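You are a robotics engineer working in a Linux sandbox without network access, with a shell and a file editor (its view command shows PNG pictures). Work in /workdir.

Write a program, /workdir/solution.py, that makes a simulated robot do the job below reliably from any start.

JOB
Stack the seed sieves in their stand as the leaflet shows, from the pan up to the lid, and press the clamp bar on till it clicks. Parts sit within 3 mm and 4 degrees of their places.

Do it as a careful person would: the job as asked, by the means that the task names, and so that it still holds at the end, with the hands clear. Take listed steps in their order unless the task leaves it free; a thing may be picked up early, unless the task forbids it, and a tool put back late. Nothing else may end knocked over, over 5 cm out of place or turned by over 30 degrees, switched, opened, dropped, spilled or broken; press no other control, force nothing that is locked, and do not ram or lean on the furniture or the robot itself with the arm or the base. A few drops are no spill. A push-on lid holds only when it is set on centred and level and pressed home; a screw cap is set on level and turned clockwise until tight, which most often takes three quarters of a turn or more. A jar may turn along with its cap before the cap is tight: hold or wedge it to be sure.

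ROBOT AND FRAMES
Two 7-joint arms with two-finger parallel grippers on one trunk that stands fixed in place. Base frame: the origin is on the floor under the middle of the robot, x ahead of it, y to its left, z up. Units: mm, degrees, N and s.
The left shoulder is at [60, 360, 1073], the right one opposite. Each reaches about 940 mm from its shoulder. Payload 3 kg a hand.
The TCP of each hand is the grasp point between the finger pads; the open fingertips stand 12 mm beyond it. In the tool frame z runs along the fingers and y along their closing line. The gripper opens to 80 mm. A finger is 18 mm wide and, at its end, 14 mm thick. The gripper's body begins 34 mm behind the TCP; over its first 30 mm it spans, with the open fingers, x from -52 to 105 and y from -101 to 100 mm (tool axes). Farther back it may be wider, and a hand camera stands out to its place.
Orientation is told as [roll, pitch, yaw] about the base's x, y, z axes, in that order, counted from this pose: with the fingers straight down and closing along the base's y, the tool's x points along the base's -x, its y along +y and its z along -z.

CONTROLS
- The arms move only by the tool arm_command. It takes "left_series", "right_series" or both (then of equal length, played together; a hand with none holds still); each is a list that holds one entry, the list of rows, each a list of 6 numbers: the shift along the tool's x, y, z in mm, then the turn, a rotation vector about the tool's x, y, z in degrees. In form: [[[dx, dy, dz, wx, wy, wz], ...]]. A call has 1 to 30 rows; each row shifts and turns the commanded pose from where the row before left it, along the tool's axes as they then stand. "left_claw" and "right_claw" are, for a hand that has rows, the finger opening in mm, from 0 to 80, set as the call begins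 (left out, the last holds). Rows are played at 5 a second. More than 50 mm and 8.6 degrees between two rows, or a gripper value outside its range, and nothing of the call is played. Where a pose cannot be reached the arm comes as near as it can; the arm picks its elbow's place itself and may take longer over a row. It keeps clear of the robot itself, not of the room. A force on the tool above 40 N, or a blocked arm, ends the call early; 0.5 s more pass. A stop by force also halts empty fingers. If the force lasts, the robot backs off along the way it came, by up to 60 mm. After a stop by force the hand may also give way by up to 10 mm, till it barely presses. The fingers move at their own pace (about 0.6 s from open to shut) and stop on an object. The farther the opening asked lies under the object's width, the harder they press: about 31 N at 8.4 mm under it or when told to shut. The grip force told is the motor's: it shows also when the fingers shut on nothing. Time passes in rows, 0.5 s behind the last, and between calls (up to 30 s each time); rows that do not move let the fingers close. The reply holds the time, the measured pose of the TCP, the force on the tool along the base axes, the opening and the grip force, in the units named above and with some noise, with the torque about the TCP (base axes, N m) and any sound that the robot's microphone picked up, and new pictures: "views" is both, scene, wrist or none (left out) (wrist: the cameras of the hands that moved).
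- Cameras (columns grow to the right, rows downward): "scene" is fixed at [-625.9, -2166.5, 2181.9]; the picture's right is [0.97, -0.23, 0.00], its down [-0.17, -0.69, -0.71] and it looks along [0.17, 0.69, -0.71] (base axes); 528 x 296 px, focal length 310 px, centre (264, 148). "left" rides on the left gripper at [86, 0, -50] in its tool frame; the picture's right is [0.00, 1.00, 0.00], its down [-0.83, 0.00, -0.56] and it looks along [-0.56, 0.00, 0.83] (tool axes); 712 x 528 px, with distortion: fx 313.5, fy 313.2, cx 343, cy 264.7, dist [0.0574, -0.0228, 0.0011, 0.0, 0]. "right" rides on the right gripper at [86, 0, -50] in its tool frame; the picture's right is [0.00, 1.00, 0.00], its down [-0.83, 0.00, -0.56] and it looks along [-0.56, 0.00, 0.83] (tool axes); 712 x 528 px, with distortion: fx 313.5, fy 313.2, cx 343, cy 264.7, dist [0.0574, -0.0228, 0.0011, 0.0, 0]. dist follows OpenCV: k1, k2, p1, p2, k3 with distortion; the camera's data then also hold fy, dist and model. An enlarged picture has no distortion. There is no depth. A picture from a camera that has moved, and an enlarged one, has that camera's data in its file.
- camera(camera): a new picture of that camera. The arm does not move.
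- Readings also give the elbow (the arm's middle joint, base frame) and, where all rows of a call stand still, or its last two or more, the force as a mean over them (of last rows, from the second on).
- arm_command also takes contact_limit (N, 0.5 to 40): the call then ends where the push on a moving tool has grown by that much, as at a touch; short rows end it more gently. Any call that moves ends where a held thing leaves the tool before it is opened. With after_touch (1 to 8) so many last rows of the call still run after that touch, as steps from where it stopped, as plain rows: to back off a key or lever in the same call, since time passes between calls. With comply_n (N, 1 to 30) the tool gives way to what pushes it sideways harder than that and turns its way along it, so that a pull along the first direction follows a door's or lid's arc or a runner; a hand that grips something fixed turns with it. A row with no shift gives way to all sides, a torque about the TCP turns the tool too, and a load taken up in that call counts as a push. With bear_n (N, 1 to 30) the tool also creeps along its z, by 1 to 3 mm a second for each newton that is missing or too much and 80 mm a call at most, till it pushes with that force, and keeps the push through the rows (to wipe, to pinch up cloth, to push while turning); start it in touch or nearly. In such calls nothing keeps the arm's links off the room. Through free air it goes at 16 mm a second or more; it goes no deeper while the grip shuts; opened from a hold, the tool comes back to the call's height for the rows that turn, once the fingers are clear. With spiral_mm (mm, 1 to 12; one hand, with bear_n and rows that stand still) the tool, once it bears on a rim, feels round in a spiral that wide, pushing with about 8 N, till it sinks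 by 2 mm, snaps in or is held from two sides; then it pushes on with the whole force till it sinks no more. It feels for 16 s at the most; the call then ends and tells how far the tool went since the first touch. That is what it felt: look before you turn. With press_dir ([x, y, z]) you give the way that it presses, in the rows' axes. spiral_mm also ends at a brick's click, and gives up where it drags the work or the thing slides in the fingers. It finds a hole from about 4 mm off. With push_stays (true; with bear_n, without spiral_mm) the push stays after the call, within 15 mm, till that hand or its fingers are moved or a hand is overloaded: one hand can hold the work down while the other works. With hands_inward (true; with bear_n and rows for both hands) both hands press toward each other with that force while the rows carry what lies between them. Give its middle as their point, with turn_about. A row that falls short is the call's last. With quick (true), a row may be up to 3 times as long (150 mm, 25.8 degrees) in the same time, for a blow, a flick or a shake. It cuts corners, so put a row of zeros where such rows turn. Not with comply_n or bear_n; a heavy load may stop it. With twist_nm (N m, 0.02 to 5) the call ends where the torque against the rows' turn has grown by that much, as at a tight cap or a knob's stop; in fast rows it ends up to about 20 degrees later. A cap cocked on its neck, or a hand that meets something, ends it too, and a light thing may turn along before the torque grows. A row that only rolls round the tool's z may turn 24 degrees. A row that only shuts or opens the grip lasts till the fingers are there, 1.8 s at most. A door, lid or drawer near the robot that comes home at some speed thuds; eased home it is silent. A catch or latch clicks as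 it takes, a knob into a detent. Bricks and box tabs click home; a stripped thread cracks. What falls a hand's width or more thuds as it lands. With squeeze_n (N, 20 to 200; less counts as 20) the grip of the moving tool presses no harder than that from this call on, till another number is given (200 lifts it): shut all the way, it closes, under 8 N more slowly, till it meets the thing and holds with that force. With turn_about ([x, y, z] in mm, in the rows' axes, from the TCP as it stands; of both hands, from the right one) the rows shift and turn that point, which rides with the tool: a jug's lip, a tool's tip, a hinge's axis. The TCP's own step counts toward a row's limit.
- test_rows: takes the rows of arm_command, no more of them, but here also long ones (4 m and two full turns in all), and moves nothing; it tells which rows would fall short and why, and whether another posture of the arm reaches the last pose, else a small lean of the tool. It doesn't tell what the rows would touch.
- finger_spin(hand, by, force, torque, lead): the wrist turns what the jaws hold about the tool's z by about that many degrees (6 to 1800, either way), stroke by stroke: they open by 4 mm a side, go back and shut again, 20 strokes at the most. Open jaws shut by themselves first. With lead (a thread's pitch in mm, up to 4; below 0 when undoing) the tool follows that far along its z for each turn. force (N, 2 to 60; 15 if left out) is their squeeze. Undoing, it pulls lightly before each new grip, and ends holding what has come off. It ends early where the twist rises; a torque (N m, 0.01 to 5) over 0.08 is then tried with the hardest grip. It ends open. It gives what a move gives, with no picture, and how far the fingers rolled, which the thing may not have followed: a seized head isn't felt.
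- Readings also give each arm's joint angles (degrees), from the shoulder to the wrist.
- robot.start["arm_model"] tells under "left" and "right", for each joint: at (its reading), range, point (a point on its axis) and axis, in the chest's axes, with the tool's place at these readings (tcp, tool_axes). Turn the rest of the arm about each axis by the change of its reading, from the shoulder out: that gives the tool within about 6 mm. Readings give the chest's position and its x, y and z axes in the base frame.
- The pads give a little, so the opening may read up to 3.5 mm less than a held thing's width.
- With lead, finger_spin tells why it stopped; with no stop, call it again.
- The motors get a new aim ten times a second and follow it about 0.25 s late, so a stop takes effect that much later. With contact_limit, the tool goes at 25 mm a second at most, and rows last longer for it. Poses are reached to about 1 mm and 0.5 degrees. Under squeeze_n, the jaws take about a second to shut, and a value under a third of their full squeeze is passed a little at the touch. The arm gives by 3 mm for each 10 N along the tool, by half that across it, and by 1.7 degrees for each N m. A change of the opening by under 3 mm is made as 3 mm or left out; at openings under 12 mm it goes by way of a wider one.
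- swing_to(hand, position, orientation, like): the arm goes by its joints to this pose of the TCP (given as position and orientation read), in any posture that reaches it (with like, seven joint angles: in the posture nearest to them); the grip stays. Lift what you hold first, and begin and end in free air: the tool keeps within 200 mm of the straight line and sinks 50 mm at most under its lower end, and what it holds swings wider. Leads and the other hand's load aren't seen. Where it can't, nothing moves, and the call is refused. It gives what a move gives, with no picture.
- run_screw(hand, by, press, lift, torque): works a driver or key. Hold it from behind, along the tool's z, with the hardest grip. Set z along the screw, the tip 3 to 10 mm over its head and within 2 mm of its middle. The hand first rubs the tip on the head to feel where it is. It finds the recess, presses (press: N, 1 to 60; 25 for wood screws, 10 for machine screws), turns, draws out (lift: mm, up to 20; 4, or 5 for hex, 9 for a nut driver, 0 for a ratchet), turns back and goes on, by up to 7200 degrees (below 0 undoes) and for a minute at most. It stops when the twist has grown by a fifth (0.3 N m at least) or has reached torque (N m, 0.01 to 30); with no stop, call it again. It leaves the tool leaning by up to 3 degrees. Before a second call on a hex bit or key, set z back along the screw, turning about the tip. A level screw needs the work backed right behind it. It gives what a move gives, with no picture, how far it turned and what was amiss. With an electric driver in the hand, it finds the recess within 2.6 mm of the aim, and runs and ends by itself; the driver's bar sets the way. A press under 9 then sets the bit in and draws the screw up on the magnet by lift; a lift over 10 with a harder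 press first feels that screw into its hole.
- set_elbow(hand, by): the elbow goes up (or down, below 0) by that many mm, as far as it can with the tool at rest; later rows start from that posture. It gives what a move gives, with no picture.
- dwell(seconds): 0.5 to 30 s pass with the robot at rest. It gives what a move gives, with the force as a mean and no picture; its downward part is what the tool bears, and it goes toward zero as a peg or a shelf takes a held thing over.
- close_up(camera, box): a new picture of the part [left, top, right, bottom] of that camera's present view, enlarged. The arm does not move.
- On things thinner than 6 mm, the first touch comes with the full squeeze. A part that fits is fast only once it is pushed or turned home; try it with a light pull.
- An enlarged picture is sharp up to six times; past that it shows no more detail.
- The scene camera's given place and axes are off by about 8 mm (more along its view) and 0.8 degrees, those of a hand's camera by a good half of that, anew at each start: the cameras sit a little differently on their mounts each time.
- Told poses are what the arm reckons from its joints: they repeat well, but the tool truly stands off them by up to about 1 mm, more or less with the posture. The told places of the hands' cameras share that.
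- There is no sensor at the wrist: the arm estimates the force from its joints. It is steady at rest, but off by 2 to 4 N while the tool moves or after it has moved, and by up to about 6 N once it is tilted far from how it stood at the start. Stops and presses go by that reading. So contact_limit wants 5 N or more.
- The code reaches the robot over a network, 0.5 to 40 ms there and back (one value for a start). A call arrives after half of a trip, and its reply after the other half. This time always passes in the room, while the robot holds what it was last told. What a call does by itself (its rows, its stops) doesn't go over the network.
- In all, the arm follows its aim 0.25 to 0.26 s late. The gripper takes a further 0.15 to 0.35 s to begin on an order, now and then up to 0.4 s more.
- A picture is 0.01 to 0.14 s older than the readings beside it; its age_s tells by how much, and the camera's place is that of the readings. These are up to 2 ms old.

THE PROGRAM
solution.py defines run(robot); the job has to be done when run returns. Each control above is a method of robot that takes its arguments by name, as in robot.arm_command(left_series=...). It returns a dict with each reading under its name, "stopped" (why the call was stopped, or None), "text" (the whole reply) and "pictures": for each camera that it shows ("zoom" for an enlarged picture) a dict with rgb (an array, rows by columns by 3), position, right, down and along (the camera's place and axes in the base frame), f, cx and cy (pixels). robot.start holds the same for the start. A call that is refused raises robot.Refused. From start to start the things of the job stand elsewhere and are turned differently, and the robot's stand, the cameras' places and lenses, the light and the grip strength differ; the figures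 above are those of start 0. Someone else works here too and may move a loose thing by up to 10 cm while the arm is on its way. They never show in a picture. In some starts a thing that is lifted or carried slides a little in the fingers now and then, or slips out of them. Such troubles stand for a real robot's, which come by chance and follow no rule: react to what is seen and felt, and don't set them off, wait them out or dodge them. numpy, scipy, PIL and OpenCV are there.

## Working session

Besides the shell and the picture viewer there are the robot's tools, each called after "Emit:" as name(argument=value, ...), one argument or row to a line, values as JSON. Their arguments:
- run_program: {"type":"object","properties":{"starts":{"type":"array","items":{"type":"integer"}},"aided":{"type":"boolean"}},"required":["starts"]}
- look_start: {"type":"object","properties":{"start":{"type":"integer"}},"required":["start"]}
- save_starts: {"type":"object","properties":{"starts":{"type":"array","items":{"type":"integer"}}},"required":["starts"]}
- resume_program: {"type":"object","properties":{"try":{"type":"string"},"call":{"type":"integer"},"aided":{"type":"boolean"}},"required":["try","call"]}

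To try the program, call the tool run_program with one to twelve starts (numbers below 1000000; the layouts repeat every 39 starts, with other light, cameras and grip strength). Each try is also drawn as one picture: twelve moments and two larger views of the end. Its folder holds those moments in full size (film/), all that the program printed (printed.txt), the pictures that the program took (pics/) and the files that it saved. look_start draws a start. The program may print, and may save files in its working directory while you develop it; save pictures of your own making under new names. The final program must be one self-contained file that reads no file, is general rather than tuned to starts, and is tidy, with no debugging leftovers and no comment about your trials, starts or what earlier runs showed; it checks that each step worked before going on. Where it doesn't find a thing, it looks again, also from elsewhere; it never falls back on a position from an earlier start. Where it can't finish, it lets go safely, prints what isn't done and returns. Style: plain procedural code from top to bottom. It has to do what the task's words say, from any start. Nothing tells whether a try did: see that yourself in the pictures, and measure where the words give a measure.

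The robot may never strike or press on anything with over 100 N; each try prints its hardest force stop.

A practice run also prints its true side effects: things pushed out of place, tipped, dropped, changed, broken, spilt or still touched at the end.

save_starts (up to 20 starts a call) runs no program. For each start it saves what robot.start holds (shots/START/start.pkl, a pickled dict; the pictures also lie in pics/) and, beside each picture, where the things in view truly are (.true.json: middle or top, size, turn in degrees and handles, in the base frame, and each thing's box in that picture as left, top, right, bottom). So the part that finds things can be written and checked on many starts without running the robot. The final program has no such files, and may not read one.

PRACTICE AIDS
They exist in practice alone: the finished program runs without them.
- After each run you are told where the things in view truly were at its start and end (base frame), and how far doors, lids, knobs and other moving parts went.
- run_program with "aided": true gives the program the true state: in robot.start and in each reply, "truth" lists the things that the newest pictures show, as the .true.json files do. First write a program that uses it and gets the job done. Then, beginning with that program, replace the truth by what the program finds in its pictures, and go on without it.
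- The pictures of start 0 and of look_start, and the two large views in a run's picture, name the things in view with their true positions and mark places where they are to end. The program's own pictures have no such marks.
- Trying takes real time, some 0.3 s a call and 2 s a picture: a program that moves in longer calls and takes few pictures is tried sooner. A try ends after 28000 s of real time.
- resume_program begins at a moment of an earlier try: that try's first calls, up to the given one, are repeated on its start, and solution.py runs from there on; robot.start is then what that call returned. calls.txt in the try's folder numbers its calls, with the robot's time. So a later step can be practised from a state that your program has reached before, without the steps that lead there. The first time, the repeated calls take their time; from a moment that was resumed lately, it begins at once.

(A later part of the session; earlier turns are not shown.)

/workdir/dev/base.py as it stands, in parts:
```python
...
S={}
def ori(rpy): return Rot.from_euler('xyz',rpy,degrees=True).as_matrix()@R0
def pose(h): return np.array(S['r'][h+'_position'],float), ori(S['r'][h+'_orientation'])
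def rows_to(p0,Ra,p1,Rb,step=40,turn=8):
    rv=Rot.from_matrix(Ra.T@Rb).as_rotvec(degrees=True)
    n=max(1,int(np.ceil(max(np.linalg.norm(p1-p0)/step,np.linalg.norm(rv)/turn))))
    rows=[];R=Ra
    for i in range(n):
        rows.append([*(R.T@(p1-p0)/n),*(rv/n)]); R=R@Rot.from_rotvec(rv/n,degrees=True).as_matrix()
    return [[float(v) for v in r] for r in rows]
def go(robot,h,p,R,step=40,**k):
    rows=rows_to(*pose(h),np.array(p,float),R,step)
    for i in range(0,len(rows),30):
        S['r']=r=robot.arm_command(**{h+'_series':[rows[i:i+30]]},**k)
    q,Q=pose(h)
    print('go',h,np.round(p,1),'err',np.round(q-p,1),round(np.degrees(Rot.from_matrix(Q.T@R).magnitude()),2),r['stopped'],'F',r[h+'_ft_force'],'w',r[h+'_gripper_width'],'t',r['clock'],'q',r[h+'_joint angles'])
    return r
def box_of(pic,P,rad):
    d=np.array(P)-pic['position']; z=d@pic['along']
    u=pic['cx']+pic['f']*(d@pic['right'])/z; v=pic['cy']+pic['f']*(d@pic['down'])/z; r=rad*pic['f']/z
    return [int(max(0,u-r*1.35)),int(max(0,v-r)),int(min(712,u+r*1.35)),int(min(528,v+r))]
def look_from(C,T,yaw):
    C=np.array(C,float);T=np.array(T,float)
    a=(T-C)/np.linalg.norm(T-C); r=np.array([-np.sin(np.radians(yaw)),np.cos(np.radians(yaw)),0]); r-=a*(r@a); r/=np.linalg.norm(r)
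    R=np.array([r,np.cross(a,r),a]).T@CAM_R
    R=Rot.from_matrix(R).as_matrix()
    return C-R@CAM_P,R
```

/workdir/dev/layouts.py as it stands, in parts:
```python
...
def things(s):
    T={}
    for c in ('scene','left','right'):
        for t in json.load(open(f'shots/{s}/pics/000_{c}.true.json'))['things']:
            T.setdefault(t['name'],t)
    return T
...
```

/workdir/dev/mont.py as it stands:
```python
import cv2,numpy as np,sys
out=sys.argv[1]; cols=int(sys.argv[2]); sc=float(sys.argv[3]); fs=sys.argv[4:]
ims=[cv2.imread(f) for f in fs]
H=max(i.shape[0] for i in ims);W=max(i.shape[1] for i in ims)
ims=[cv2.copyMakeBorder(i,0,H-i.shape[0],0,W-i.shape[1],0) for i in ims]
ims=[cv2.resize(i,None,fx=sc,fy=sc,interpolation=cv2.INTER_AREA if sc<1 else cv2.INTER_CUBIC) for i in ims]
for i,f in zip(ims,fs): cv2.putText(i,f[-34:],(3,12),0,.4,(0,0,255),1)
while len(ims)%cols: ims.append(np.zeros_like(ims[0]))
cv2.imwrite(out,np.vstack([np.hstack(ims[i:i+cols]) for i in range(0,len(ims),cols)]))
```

View /workdir/view/m.png

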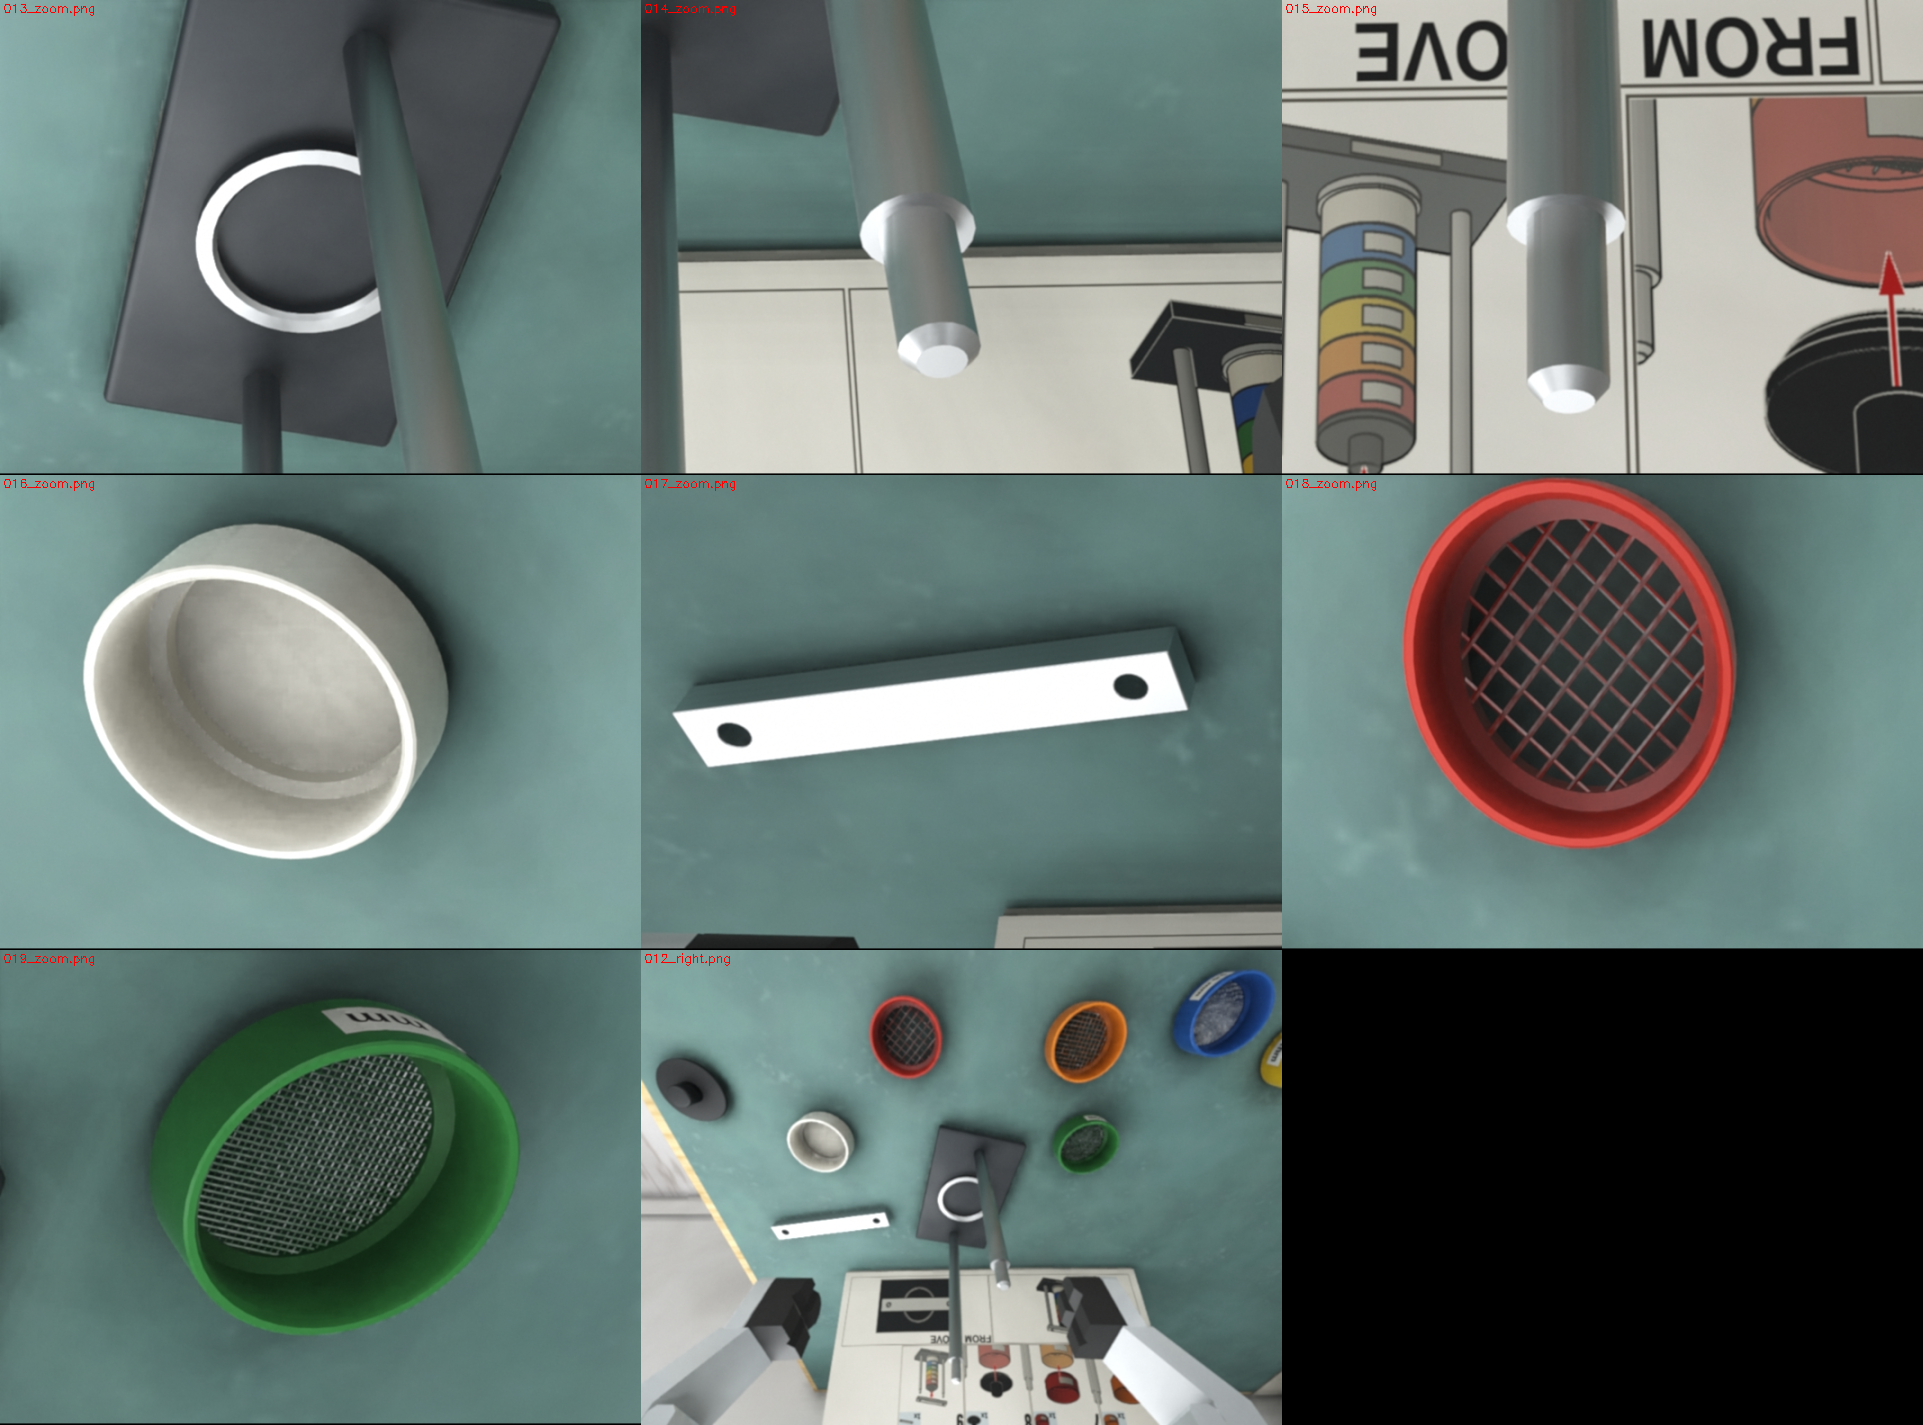

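View /workdir/view/a.png

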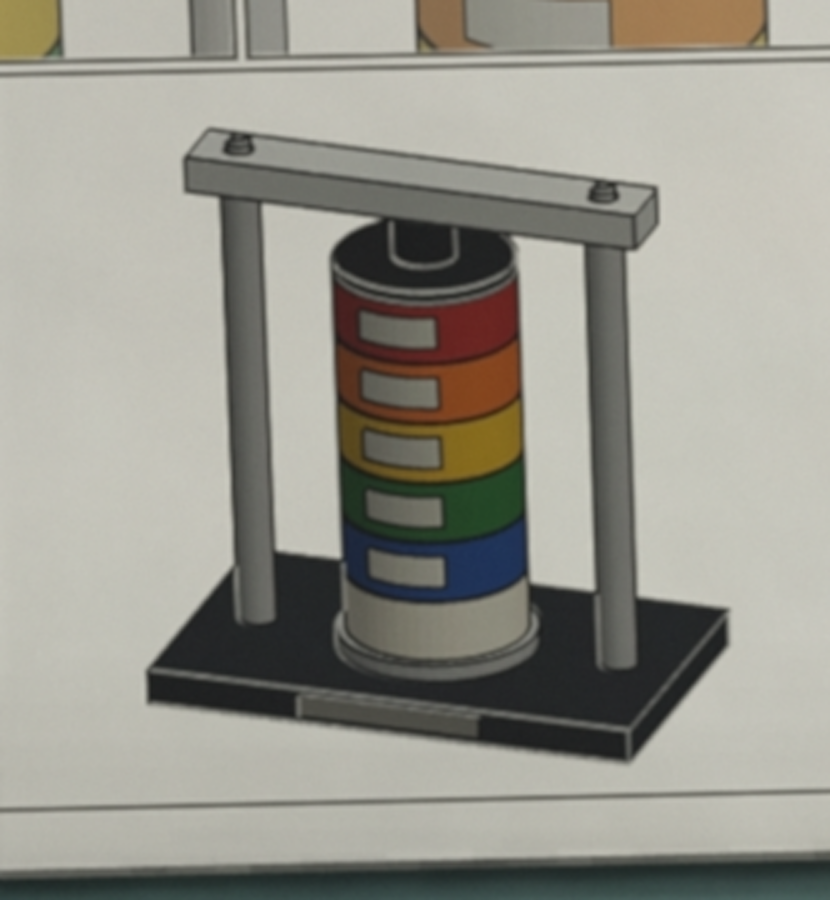

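```bash
cd /workdir; cat dev/base.py > solution.py; cat >> solution.py <<'E'
def run(robot):
    S['r']=robot.start
    log=[]
    T=np.array([520,-170,1120.])
    go(robot,'right',T,ori([0,0,0]))
    # left camera looks toward -y
    def shot(C,tgt):
        p,R=look_from(C,tgt,-90)
        go(robot,'left',p,R)
    def pic():
        r=robot.camera(camera='left'); pc=r['pictures']['left']
        z=robot.close_up(camera='left',box=box_of(pc,pose('right')[0]+[0,0,80],135))
        log.append((pose('right'),z['pictures']['zoom']))
    go(robot,'left',[560,260,1150],ori([0,0,-45]))
    shot([520,260,1200],T+[0,0,-60])
    for yaw in (0,-45,-90,-135,45,90):
        if yaw==45: go(robot,'right',T,ori([0,0,-45]))
        go(robot,'right',T,ori([0,0,yaw])); pic()
    go(robot,'right',T,ori([0,0,0]))
    go(robot,'right',T+[0,0,80],ori([75,0,0])); pic()
    pickle.dump(log,open('hand.pkl','wb'))
E
cat > dev/reach.py <<'E'
import sys; sys.path.insert(0,'dev')
from layouts import *
for s in range(39):
    T=things(s); o=[]
    for k,t in T.items():
        if k=='leaflet': continue
        x,y,_=t['centre']; dl=np.hypot(x-60,y-360); dr=np.hypot(x-60,y+360)
        if k=='sieve stand' or min(dl,dr)>770: o.append(f"{k} L{dl:.0f} R{dr:.0f}"+(f" yaw {t['yaw']}" if k=='sieve stand' else ''))
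    print(s,' | '.join(o))
E
python3 dev/reach.py
```

```text
0 sieve stand L862 R786 yaw -12.0 | clamp bar L998 R791
1 sieve stand L592 R584 yaw -180.0 | yellow sieve L870 R883
2 sieve stand L662 R607 yaw -90.0 | red sieve L830 R917
3 sieve stand L442 R430 yaw -87.0 | yellow sieve L853 R899
4 sieve stand L695 R624 yaw 175.0 | yellow sieve L825 R799 | orange sieve L888 R772 | red sieve L793 R857
5 sieve stand L561 R585 yaw 175.0 | yellow sieve L935 R864
6 sieve stand L632 R680 yaw -6.0 | yellow sieve L932 R815
7 sieve stand L475 R580 yaw -78.0 | yellow sieve L875 R833
8 sieve stand L674 R608 yaw -174.0 | yellow sieve L986 R848 | sieve lid L780 R854
9 sieve stand L694 R549 yaw 169.0 | red sieve L865 R784
10 sieve stand L661 R673 yaw -175.0 | blue sieve L860 R841 | yellow sieve L894 R786 | orange sieve L872 R937
11 sieve stand L622 R506 yaw 2.0 | yellow sieve L909 R873
12 sieve stand L677 R561 yaw -174.0 | blue sieve L840 R881 | yellow sieve L844 R778
13 sieve stand L830 R660 yaw -1.0 | blue sieve L789 R860 | red sieve L899 R876
14 sieve stand L604 R591 yaw -177.0 | yellow sieve L868 R829
15 sieve stand L557 R543 yaw -175.0
16 sieve stand L592 R583 yaw 173.0 | blue sieve L843 R906
17 sieve stand L589 R568 yaw -173.0 | yellow sieve L870 R883
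18 sieve stand L635 R614 yaw 180.0 | blue sieve L806 R863
19 sieve stand L584 R595 yaw 167.0 | yellow sieve L838 R914
20 sieve stand L628 R555 yaw 179.0 | yellow sieve L839 R834
21 sieve stand L640 R618 yaw -133.0 | yellow sieve L809 R878 | red sieve L910 R876
22 sieve stand L609 R616 yaw -16.0 | red sieve L831 R883
23 sieve stand L587 R459 yaw -179.0 | yellow sieve L905 R821
24 sieve stand L602 R574 yaw 3.0 | yellow sieve L776 R850
25 sieve stand L845 R761 yaw 173.0
26 sieve stand L579 R568 yaw 173.0 | red sieve L797 R868
27 sieve stand L612 R644 yaw -8.0 | red sieve L805 R825
28 sieve stand L614 R574 yaw 167.0 | blue sieve L800 R869
29 sieve stand L598 R550 yaw 83.0 | orange sieve L780 R876 | red sieve L874 R804
30 sieve stand L678 R566 yaw -179.0 | yellow sieve L856 R885 | orange sieve L944 R811
31 sieve stand L550 R552 yaw -161.0 | yellow sieve L929 R855 | red sieve L793 R922
32 sieve stand L571 R598 yaw 87.0 | red sieve L775 R824
33 sieve stand L595 R670 yaw -91.0 | blue sieve L860 R907
34 sieve stand L668 R589 yaw -93.0 | yellow sieve L939 R889
35 sieve stand L697 R560 yaw 166.0 | yellow sieve L817 R838
36 sieve stand L695 R681 yaw -164.0 | blue sieve L806 R854
37 sieve stand L603 R577 yaw -13.0 | red sieve L868 R881
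38 sieve stand L823 R740 yaw -100.0 | orange sieve L901 R875 | sieve lid L1026 R845
```

Emit:
run_program(
  starts=[0],
)

```text
start 0: the program ran to its end; ended at 26 s after 26 calls; force stops 0; side effects: none; picture: runs/005_start0/film.png
truly, at the start (base frame, mm): sieve stand middle [797.0, -87.0, 832.0], turned -12.0 degrees; seed pan middle [725.0, -237.0, 753.0], turned -8.0 degrees; blue sieve middle [614.0, 112.0, 753.0], turned -47.0 degrees; green sieve middle [727.0, 34.0, 753.0], turned -103.0 degrees; yellow sieve middle [642.0, 202.0, 753.0], turned -9.0 degrees; orange sieve middle [633.0, 7.0, 753.0], turned 81.0 degrees; red sieve middle [630.0, -142.0, 753.0], turned 138.0 degrees; sieve lid middle [678.0, -348.0, 753.0], turned 83.0 degrees; clamp bar middle [844.0, -258.0, 746.0], turned 99.0 degrees
truly, at the end (base frame, mm): sieve stand middle [797.0, -87.0, 832.0], turned -12.0 degrees; seed pan middle [725.0, -237.0, 753.0], turned -8.0 degrees; blue sieve middle [614.0, 112.0, 753.0], turned -47.0 degrees; green sieve middle [727.0, 34.0, 753.0], turned -103.0 degrees; yellow sieve middle [642.0, 202.0, 753.0], turned -9.0 degrees; orange sieve middle [633.0, 7.0, 753.0], turned 81.0 degrees; red sieve middle [630.0, -142.0, 753.0], turned 138.0 degrees; sieve lid middle [678.0, -348.0, 753.0], turned 83.0 degrees; clamp bar middle [844.0, -258.0, 746.0], turned 99.0 degrees
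go right [ 520. -170. 1120.] err [ 0.1  0.5 -0.1] 0.14 None F [0.8, -2.0, 0.7] w 80.0 t 1.2 q [9.7, -10.6, 12.1, 123.0, 2.3, 67.5, 20.8]
go left [ 560  260 1150] err [-0.6  0.6 -0.7] 0.25 None F [-0.6, 1.2, -1.1] w 80.0 t 2.9 q [5.5, -9.3, 5.3, 117.5, 1.1, 71.7, -34.7]
go left [ 520.   161.4 1213.1] err [ 0.7 -0.9  0.3] 0.47 None F [0.5, -0.1, 0.0] w 80.0 t 5.0 q [16.5, -16.9, -4.5, 122.1, 37.5, 70.3, -89.5]
go right [ 520. -170. 1120.] err [-0.1  0.  -0.1] 0.1 None F [1.4, -0.7, 1.1] w 80.0 t 5.7 q [9.7, -10.7, 12.0, 123.1, 2.4, 67.4, 20.6]
go right [ 520. -170. 1120.] err [-0.1 -0.2 -0.4] 0.1 None F [1.6, -1.0, 0.2] w 80.0 t 7.5 q [6.1, -10.9, 15.4, 123.1, 3.0, 67.4, 65.1]
go right [ 520. -170. 1120.] err [0.1 0.3 0. ] 0.32 None F [0.9, -1.0, 0.6] w 80.0 t 9.3 q [2.4, -11.2, 18.7, 123.2, 4.1, 67.3, 109.2]
go right [ 520. -170. 1120.] err [ 0.3 -0.3  0.6] 0.3 None F [0.4, -0.7, 0.3] w 80.0 t 12.0 q [-70.5, -56.8, 68.1, 118.7, 50.8, 90.6, 118.7]
go right [ 520. -170. 1120.] err [ 0.  -0.1  0.1] 0.24 None F [0.3, -1.1, 1.5] w 80.0 t 15.7 q [-59.5, -38.0, 67.9, 121.1, 35.9, 77.9, 39.6]
go right [ 520. -170. 1120.] err [ 0.6 -0.2  0.5] 0.25 None F [0.3, -0.5, 2.5] w 80.0 t 18.6 q [-42.6, -21.6, 58.5, 122.3, 19.3, 70.4, -38.0]
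go right [ 520. -170. 1120.] err [-0.8 -0.5 -0.1] 0.14 None F [1.3, 0.1, 0.7] w 80.0 t 20.4 q [-33.5, -17.7, 51.2, 122.9, 14.6, 69.0, -78.9]
go right [ 520. -170. 1120.] err [ 0.6  0.1 -0.3] 0.32 None F [0.8, -1.1, 0.7] w 80.0 t 23.4 q [-52.2, -28.5, 64.9, 121.7, 26.9, 73.3, 1.8]
go right [ 520. -170. 1200.] err [-0.5  0.5  1.1] 0.14 None F [5.2, 1.4, 4.0] w 80.0 t 25.9 q [-36.3, -16.8, 32.4, 131.5, 82.3, 91.7, -28.4]
```

```bash
cd /workdir/runs/005_start0; ls; cd pics; python3 ../../../dev/mont.py ../../../view/m.png 3 0.9 *zoom.png $(ls *left.png | sed -n 2p) $(ls *left.png | tail -1)
```

```text
calls.txt
film
film.png
hand.pkl
pics
printed.txt
solution.py
```

View /workdir/view/m.png

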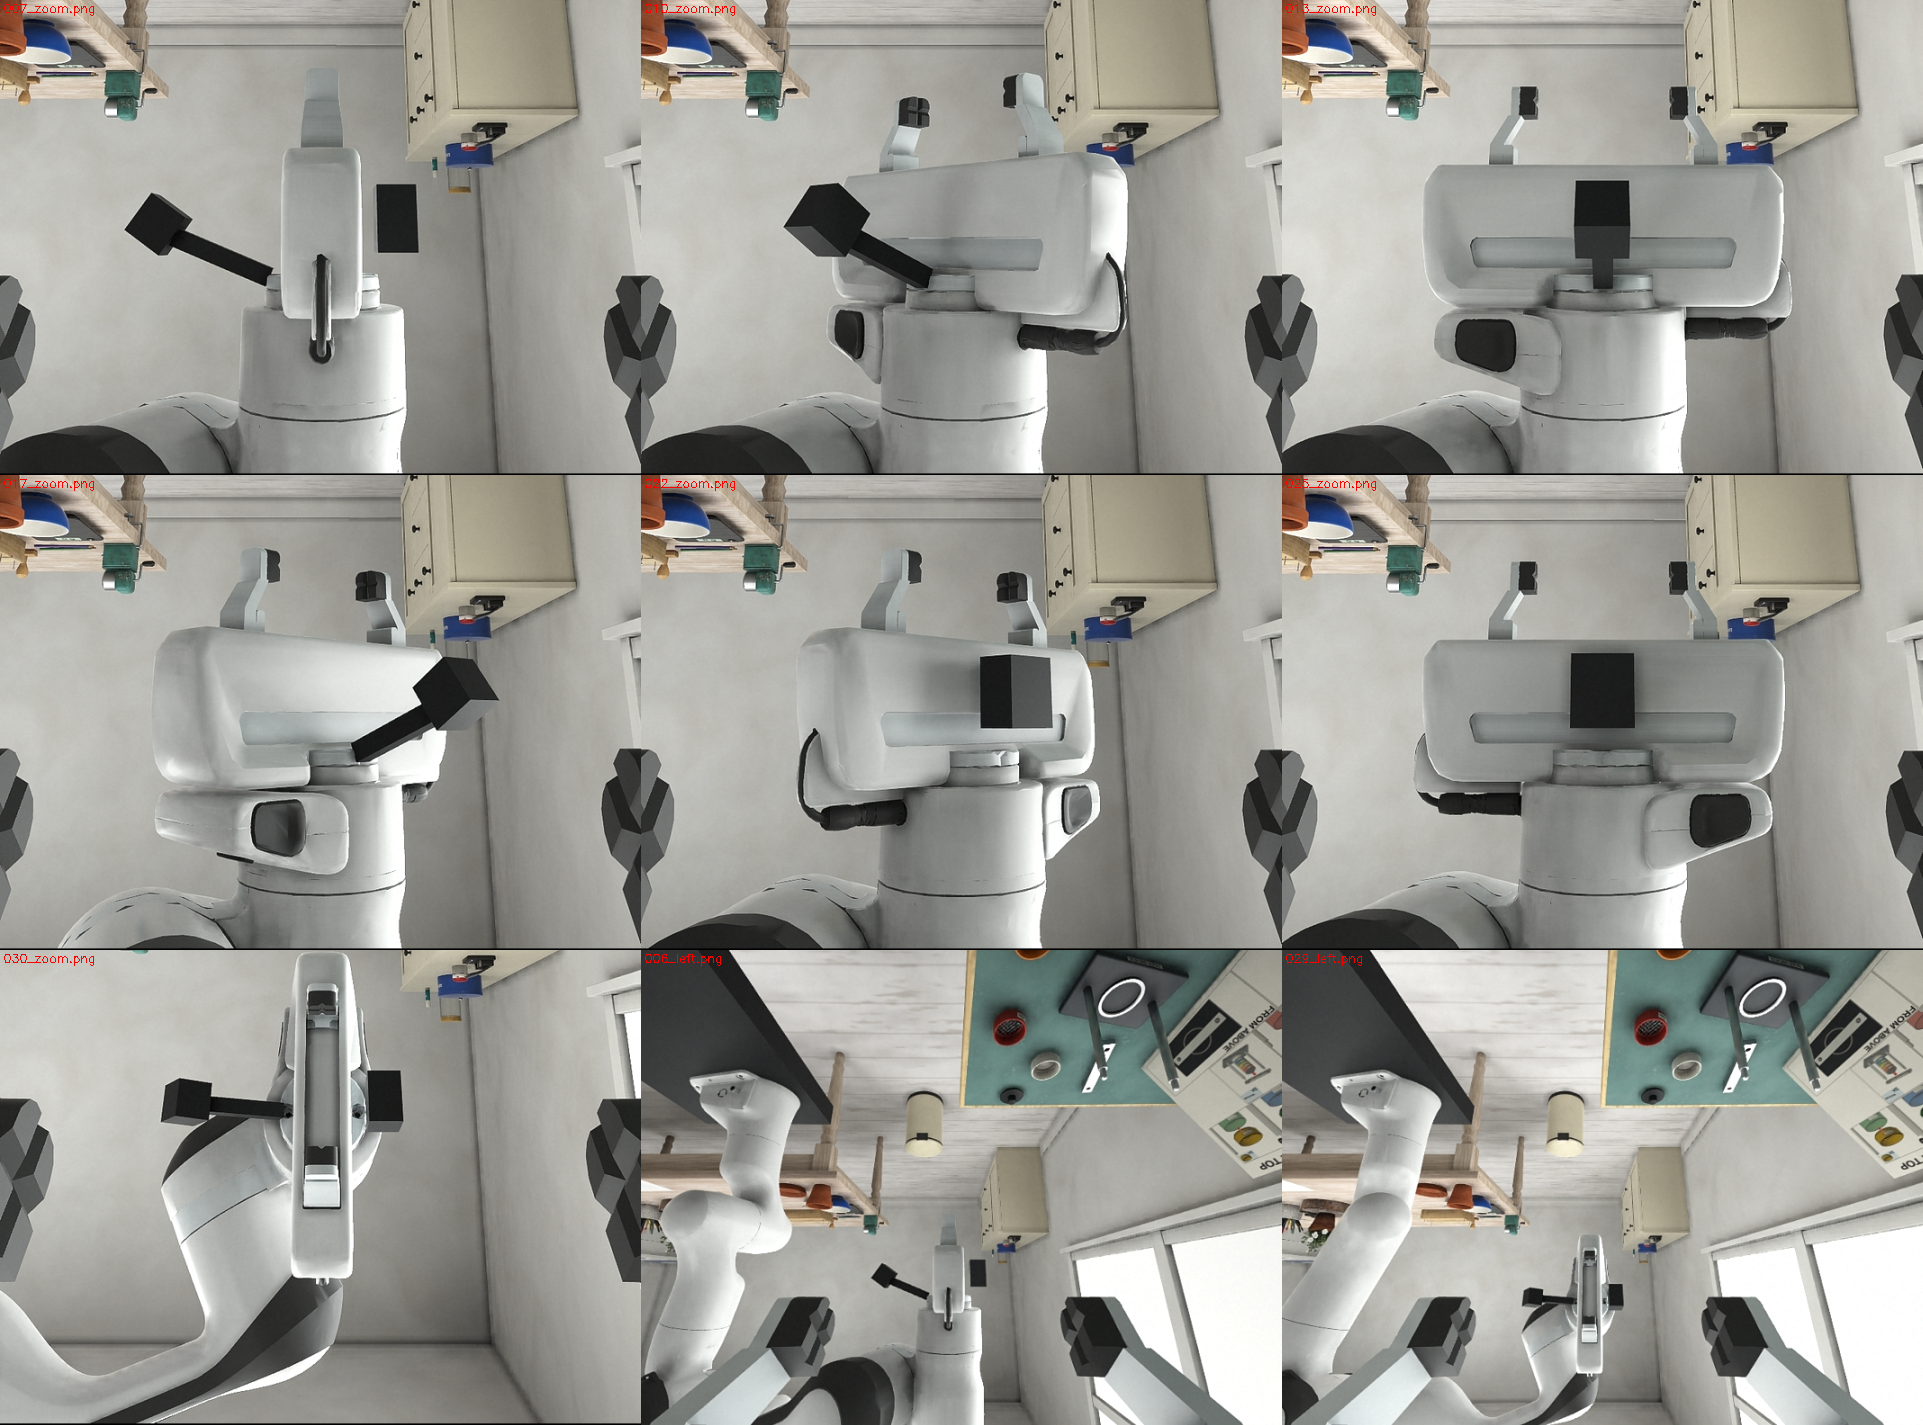

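```bash
cd /workdir; cat > dev/handm.py <<'E'
import pickle,numpy as np,cv2
L=pickle.load(open('runs/005_start0/hand.pkl','rb'))
def rect(i,ax,off):
    (p,R),z=L[i]; s=3
    u=np.arange(-120*s,120*s)/s; w=np.arange(-200*s,25*s)/s
    U,W=np.meshgrid(u,w); T=np.zeros(U.shape+(3,)); T[...,ax]=U; T[...,1-ax]=off; T[...,2]=W
    P=T@R.T+p-z['position']; d=P@z['along']
    im=cv2.remap(z['rgb'][...,::-1].copy(),(z['cx']+z['f']*(P@z['right'])/d).astype('f'),(z['cy']+z['f']*(P@z['down'])/d).astype('f'),cv2.INTER_CUBIC)
    for k in range(-120,121,20):
        cv2.line(im,((k+120)*s,0),((k+120)*s,2000),(0,0,255),1); cv2.putText(im,str(k),((k+120)*s+2,12),0,.4,(255,0,0))
    for k in range(-200,25,20):
        cv2.line(im,(0,(k+200)*s),(2000,(k+200)*s),(0,0,255),1); cv2.putText(im,str(k),(2,(k+200)*s+12),0,.4,(255,0,0))
    return im
cv2.imwrite('view/m.png',np.vstack([np.hstack([rect(0,0,0),rect(2,1,0)]),np.hstack([rect(2,1,95),rect(5,1,-52)])]))
E
python3 dev/handm.py
```

```text
(no output)
```

View /workdir/view/m.png

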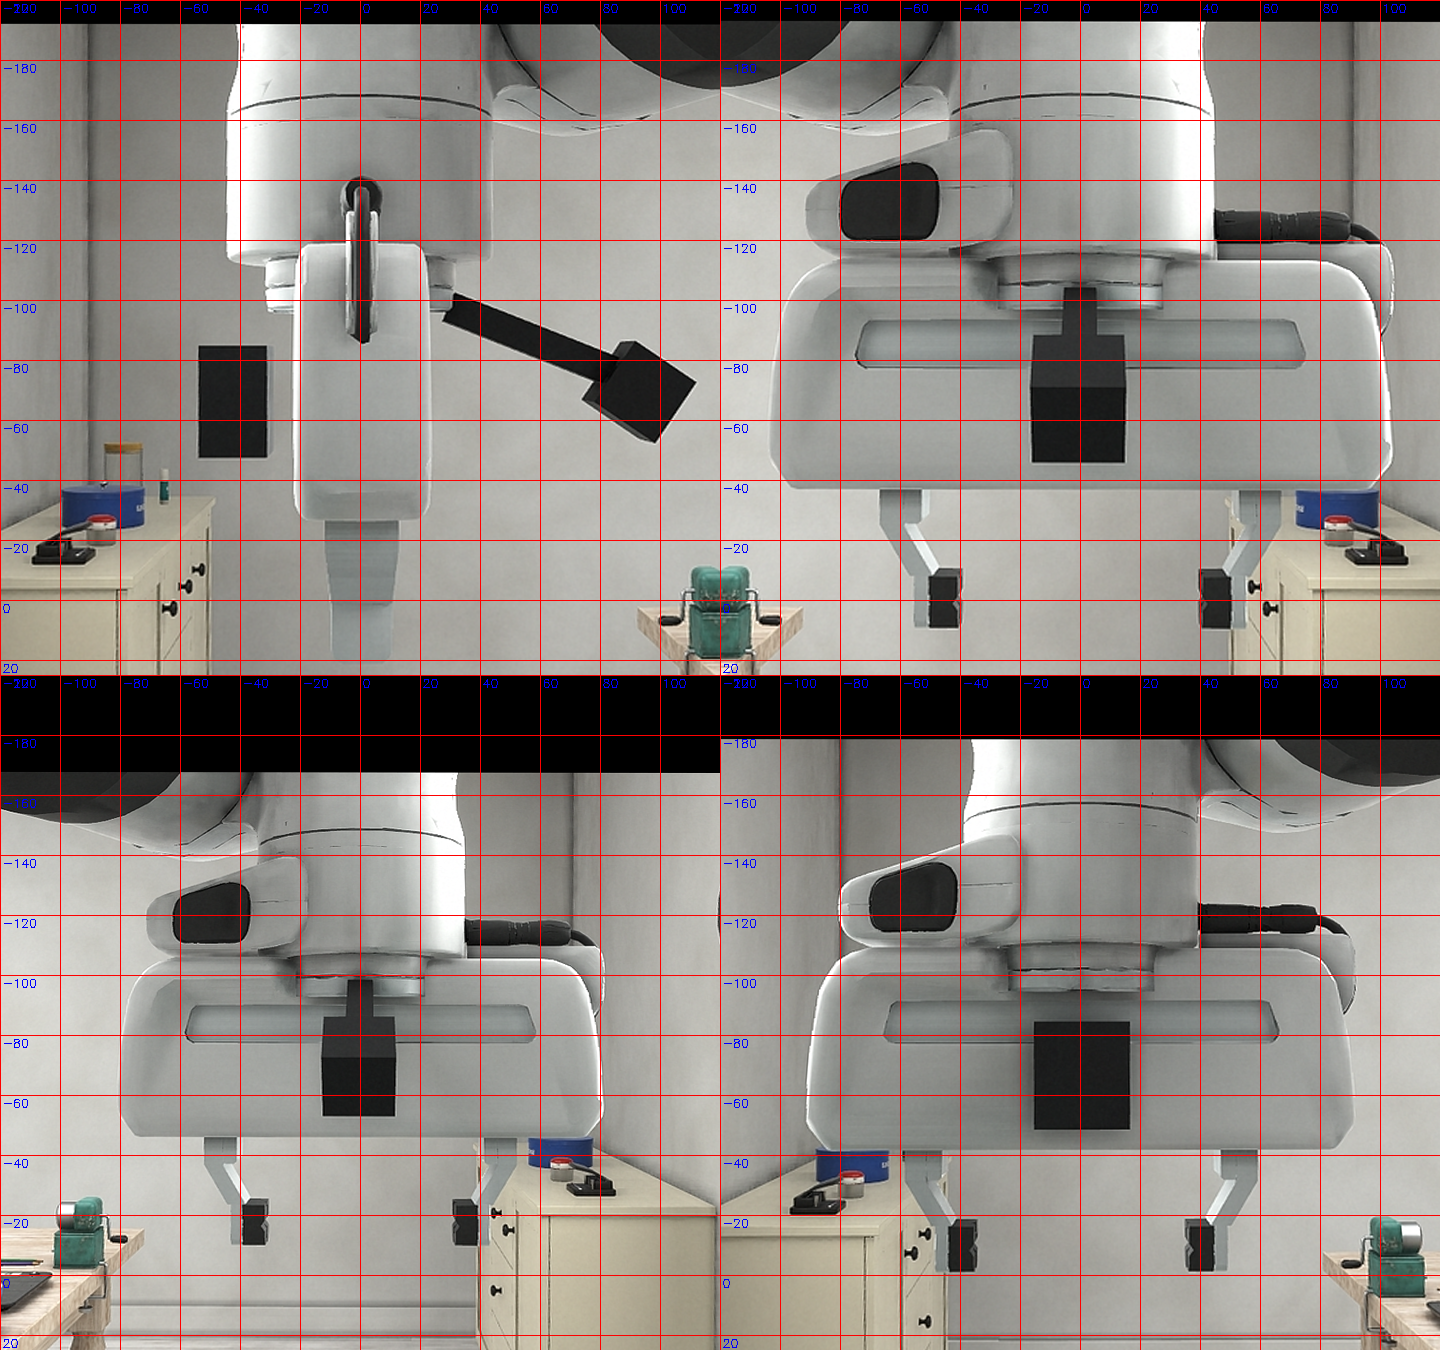

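```bash
cd /workdir; python3 - <<'E'
import pickle,numpy as np
for s in range(0,40,5):
    d=pickle.load(open(f'shots/{s}/start.pkl','rb'))
    from scipy.spatial.transform import Rotation as Rot
    for h in ('left','right'):
        p=d['pictures'][h]; R=Rot.from_euler('xyz',d[h+'_orientation'],degrees=True).as_matrix()@np.diag([-1,1,-1])
        print(s,h,p['rgb'].shape,p['f'],p['fy'],p['cx'],p['cy'],p['dist'],p['model'],np.round(R.T@(p['position']-d[h+'_position']),1),np.round(R.T@p['along'],3))
E
cat dev/base.py > solution.py; cat >> solution.py <<'E'
def run(robot):
    S['r']=robot.start
    h='right'
    go(robot,'left',[450,400,1150],ori([0,0,0]))
    go(robot,h,[600,-300,1000],ori([0,0,30]))
    def show(t):
        r=S['r'];print(t,r['clock'],r[h+'_position'],r[h+'_orientation'],r[h+'_ft_force'])
    for i in range(2):
        S['r']=robot.dwell(seconds=0.5); show('dwell')
    for i in range(3):
        S['r']=robot.arm_command(right_series=[[[0]*6]]); show('zero')
    for d in (.2,.2,.2,.5,.5,-.2,-.2,-.5,-.5,-.2):
        S['r']=robot.arm_command(right_series=[[[d,0,0,0,0,0]]]); show(f'x{d}')
    for d in (.2,.2,.2,-.2,-.2,-.2):
        S['r']=robot.arm_command(right_series=[[[0,0,0,0,d,0]]]); show(f'wy{d}')
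    for d in (.3,.3,.3,-.3,-.3,-.3):
        S['r']=robot.arm_command(right_series=[[[0,0,0,0,0,d]]]); show(f'wz{d}')
    for d in (40,-40,40,-40):
        S['r']=robot.arm_command(right_series=[[[0,0,d,0,0,0]]*2]); show(f'z{d}')
    print(S['r']['text'], list(S['r'].keys()))
    go(robot,h,[600,-300,1100],ori([0,0,90]))
    go(robot,h,[600,-300,1100],ori([0,0,170]))
    az=np.radians(0)
    for tilt,ds in ((0,(790,798,805)),(20,(845,855,865)),(35,(870,880,890))):
        for d in ds:
            R=Rot.from_euler('y',-tilt,degrees=True).as_matrix()@ori([0,0,180])
            rows=rows_to(*pose(h),np.array([60+d,-360,760.]),R,step=1000,turn=1000)
            r=robot.test_rows(right_series=[rows]); print(tilt,d,r['text'],list(r.keys()))
    # real reach, high above the table
    for d in (700,770,785,795,805):
        go(robot,h,[60+d,-380,960],ori([0,0,170]))
    go(robot,h,[700,-380,960],ori([0,0,170]))
E
```

```text
0 left (528, 712, 3) 313.5 313.2 343.0 264.7 [ 0.0574 -0.0228  0.0011  0.      0.    ] radial [ 86.5   0.3 -50. ] [-0.562  0.001  0.827]
0 right (528, 712, 3) 313.5 313.2 343.0 264.7 [ 0.0574 -0.0228  0.0011  0.      0.    ] radial [ 86.2   0.1 -50. ] [-0.562  0.001  0.827]
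5 left (528, 712, 3) 313.5 313.2 343.0 264.7 [ 0.0574 -0.0228  0.0011  0.      0.    ] radial [ 86.6  -0.3 -49.4] [-0.563 -0.     0.827]
5 right (528, 712, 3) 313.5 313.2 343.0 264.7 [ 0.0574 -0.0228  0.0011  0.      0.    ] radial [ 86.2  -0.4 -49.6] [-0.562  0.     0.827]
10 left (528, 712, 3) 313.5 313.2 343.0 264.7 [ 0.0574 -0.0228  0.0011  0.      0.    ] radial [ 86.2  -0.5 -49.7] [-0.562 -0.001  0.827]
10 right (528, 712, 3) 313.5 313.2 343.0 264.7 [ 0.0574 -0.0228  0.0011  0.      0.    ] radial [ 86.   -0.  -49.8] [-0.561 -0.001  0.828]
15 left (528, 712, 3) 313.5 313.2 343.0 264.7 [ 0.0574 -0.0228  0.0011  0.      0.    ] radial [ 86.3  -0.2 -49.8] [-0.562  0.     0.827]
15 right (528, 712, 3) 313.5 313.2 343.0 264.7 [ 0.0574 -0.0228  0.0011  0.      0.    ] radial [ 86.3   0.  -49.8] [-0.562  0.     0.827]
20 left (528, 712, 3) 313.5 313.2 343.0 264.7 [ 0.0574 -0.0228  0.0011  0.      0.    ] radial [ 86.3  -0.5 -49.9] [-0.563  0.     0.826]
20 right (528, 712, 3) 313.5 313.2 343.0 264.7 [ 0.0574 -0.0228  0.0011  0.      0.    ] radial [ 85.8   0.1 -49.7] [-0.562  0.     0.827]
25 left (528, 712, 3) 313.5 313.2 343.0 264.7 [ 0.0574 -0.0228  0.0011  0.      0.    ] radial [ 86.1  -0.5 -50.1] [-0.562 -0.     0.827]
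25 right (528, 712, 3) 313.5 313.2 343.0 264.7 [ 0.0574 -0.0228  0.0011  0.      0.    ] radial [ 86.2   0.  -50.2] [-0.562 -0.001  0.827]
30 left (528, 712, 3) 313.5 313.2 343.0 264.7 [ 0.0574 -0.0228  0.0011  0.      0.    ] radial [ 86.6   0.2 -50.1] [-0.562 -0.001  0.827]
30 right (528, 712, 3) 313.5 313.2 343.0 264.7 [ 0.0574 -0.0228  0.0011  0.      0.    ] radial [ 86.    0.1 -50.4] [-0.562 -0.001  0.827]
35 left (528, 712, 3) 313.5 313.2 343.0 264.7 [ 0.0574 -0.0228  0.0011  0.      0.    ] radial [ 86.1  -0.3 -49.8] [-0.563  0.001  0.826]
35 right (528, 712, 3) 313.5 313.2 343.0 264.7 [ 0.0574 -0.0228  0.0011  0.      0.    ] radial [ 86.    0.  -49.9] [-0.563  0.     0.827]
```

Emit:
run_program(
  starts=[0],
)

```text
start 0: the program ran to its end; ended at 40 s after 50 calls; force stops 0; side effects: none; picture: runs/006_start0/film.png
truly, at the start (base frame, mm): sieve stand middle [797.0, -87.0, 832.0], turned -12.0 degrees; seed pan middle [725.0, -237.0, 753.0], turned -8.0 degrees; blue sieve middle [614.0, 112.0, 753.0], turned -47.0 degrees; green sieve middle [727.0, 34.0, 753.0], turned -103.0 degrees; yellow sieve middle [642.0, 202.0, 753.0], turned -9.0 degrees; orange sieve middle [633.0, 7.0, 753.0], turned 81.0 degrees; red sieve middle [630.0, -142.0, 753.0], turned 138.0 degrees; sieve lid middle [678.0, -348.0, 753.0], turned 83.0 degrees; clamp bar middle [844.0, -258.0, 746.0], turned 99.0 degrees
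truly, at the end (base frame, mm): sieve stand middle [797.0, -87.0, 832.0], turned -12.0 degrees; seed pan middle [725.0, -237.0, 753.0], turned -8.0 degrees; blue sieve middle [614.0, 112.0, 753.0], turned -47.0 degrees; green sieve middle [727.0, 34.0, 753.0], turned -103.0 degrees; yellow sieve middle [642.0, 202.0, 753.0], turned -9.0 degrees; orange sieve middle [633.0, 7.0, 753.0], turned 81.0 degrees; red sieve middle [630.0, -142.0, 753.0], turned 138.0 degrees; sieve lid middle [678.0, -348.0, 753.0], turned 83.0 degrees; clamp bar middle [844.0, -258.0, 746.0], turned 99.0 degrees
ripper_width', 'right_grasp_force', 'right_joint angles', 'right_elbow', "right joints allow a turn about the tool's z of", 'chest position', 'chest axes', 'pictures']
go right [ 600 -300 1100] err [ 0.   0.  -0.2] 0.22 None F [2.2, -0.3, 0.2] w 80.0 t 29.2 q [3.8, -2.1, 2.4, 116.8, 0.2, 65.1, -83.8]
go right [ 600 -300 1100] err [-0.2  0.  -0.6] 0.33 None F [2.1, 0.2, 0.6] w 80.0 t 31.9 q [5.0, -1.9, 1.2, 116.6, 0.4, 65.4, -163.8]
0 790 every row is in reach ['stopped', 'text', 'every row is in reach', 'pictures']
0 798 every row is in reach ['stopped', 'text', 'every row is in reach', 'pictures']
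0 805 right hand would fall short: row 1 (row 1: the arm is stretched; short by 8.0 mm and 0.0 degrees; no clear posture reaches the last pose from here; it does with the tool turned by [0.0, -30.0, 0.0] degrees about the base axes) ['stopped', 'text', 'right hand would fall short', 'pictures']
20 845 every row is in reach ['stopped', 'text', 'every row is in reach', 'pictures']
20 855 every row is in reach ['stopped', 'text', 'every row is in reach', 'pictures']
20 865 right hand would fall short: row 1 (row 1: the arm is stretched; short by 11.0 mm and 0.0 degrees; no clear posture reaches the last pose from here) ['stopped', 'text', 'right hand would fall short', 'pictures']
35 870 every row is in reach ['stopped', 'text', 'every row is in reach', 'pictures']
35 880 every row is in reach ['stopped', 'text', 'every row is in reach', 'pictures']
35 890 right hand would fall short: row 1 (row 1: the arm is stretched; short by 8.0 mm and 1.0 degrees; no clear posture reaches the last pose from here) ['stopped', 'text', 'right hand would fall short', 'pictures']
go right [ 760 -380  960] err [ 0.4 -1.4 -0.1] 0.36 None F [1.1, -0.6, -0.4] w 80.0 t 33.9 q [-0.8, 32.9, -1.1, 88.1, 0.3, 59.1, -171.6]
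go right [ 830 -380  960] err [-1.   1.4  1.3] 0.28 None F [0.0, 0.5, 0.8] w 80.0 t 34.8 q [-1.4, 48.7, -0.1, 60.9, 0.2, 70.3, -171.7]
go right [ 845 -380  960] err [ 0.8 -1.  -0.9] 0.45 None F [1.3, 1.4, 0.3] w 80.0 t 35.8 q [-1.3, 55.0, -0.2, 50.1, -0.2, 75.0, -171.6]
go right [ 855 -380  960] err [-0.4  0.3  0. ] 0.41 None F [-1.4, -1.2, 1.0] w 80.0 t 36.5 q [-1.5, 59.3, 0.0, 42.2, 0.1, 78.4, -171.1]
go right [ 865 -380  960] err [-3.7  0.4  0.7] 0.25 None F [1.4, -0.4, 1.5] w 80.0 t 37.2 q [-1.3, 67.0, -0.5, 28.3, 0.7, 84.6, -171.7]
go right [ 700 -380  960] err [ 0.   0.6 -1.1] 0.14 None F [0.5, -0.9, 1.7] w 80.0 t 39.9 q [-2.3, 22.5, 0.6, 104.9, -0.1, 52.6, -171.8]
```

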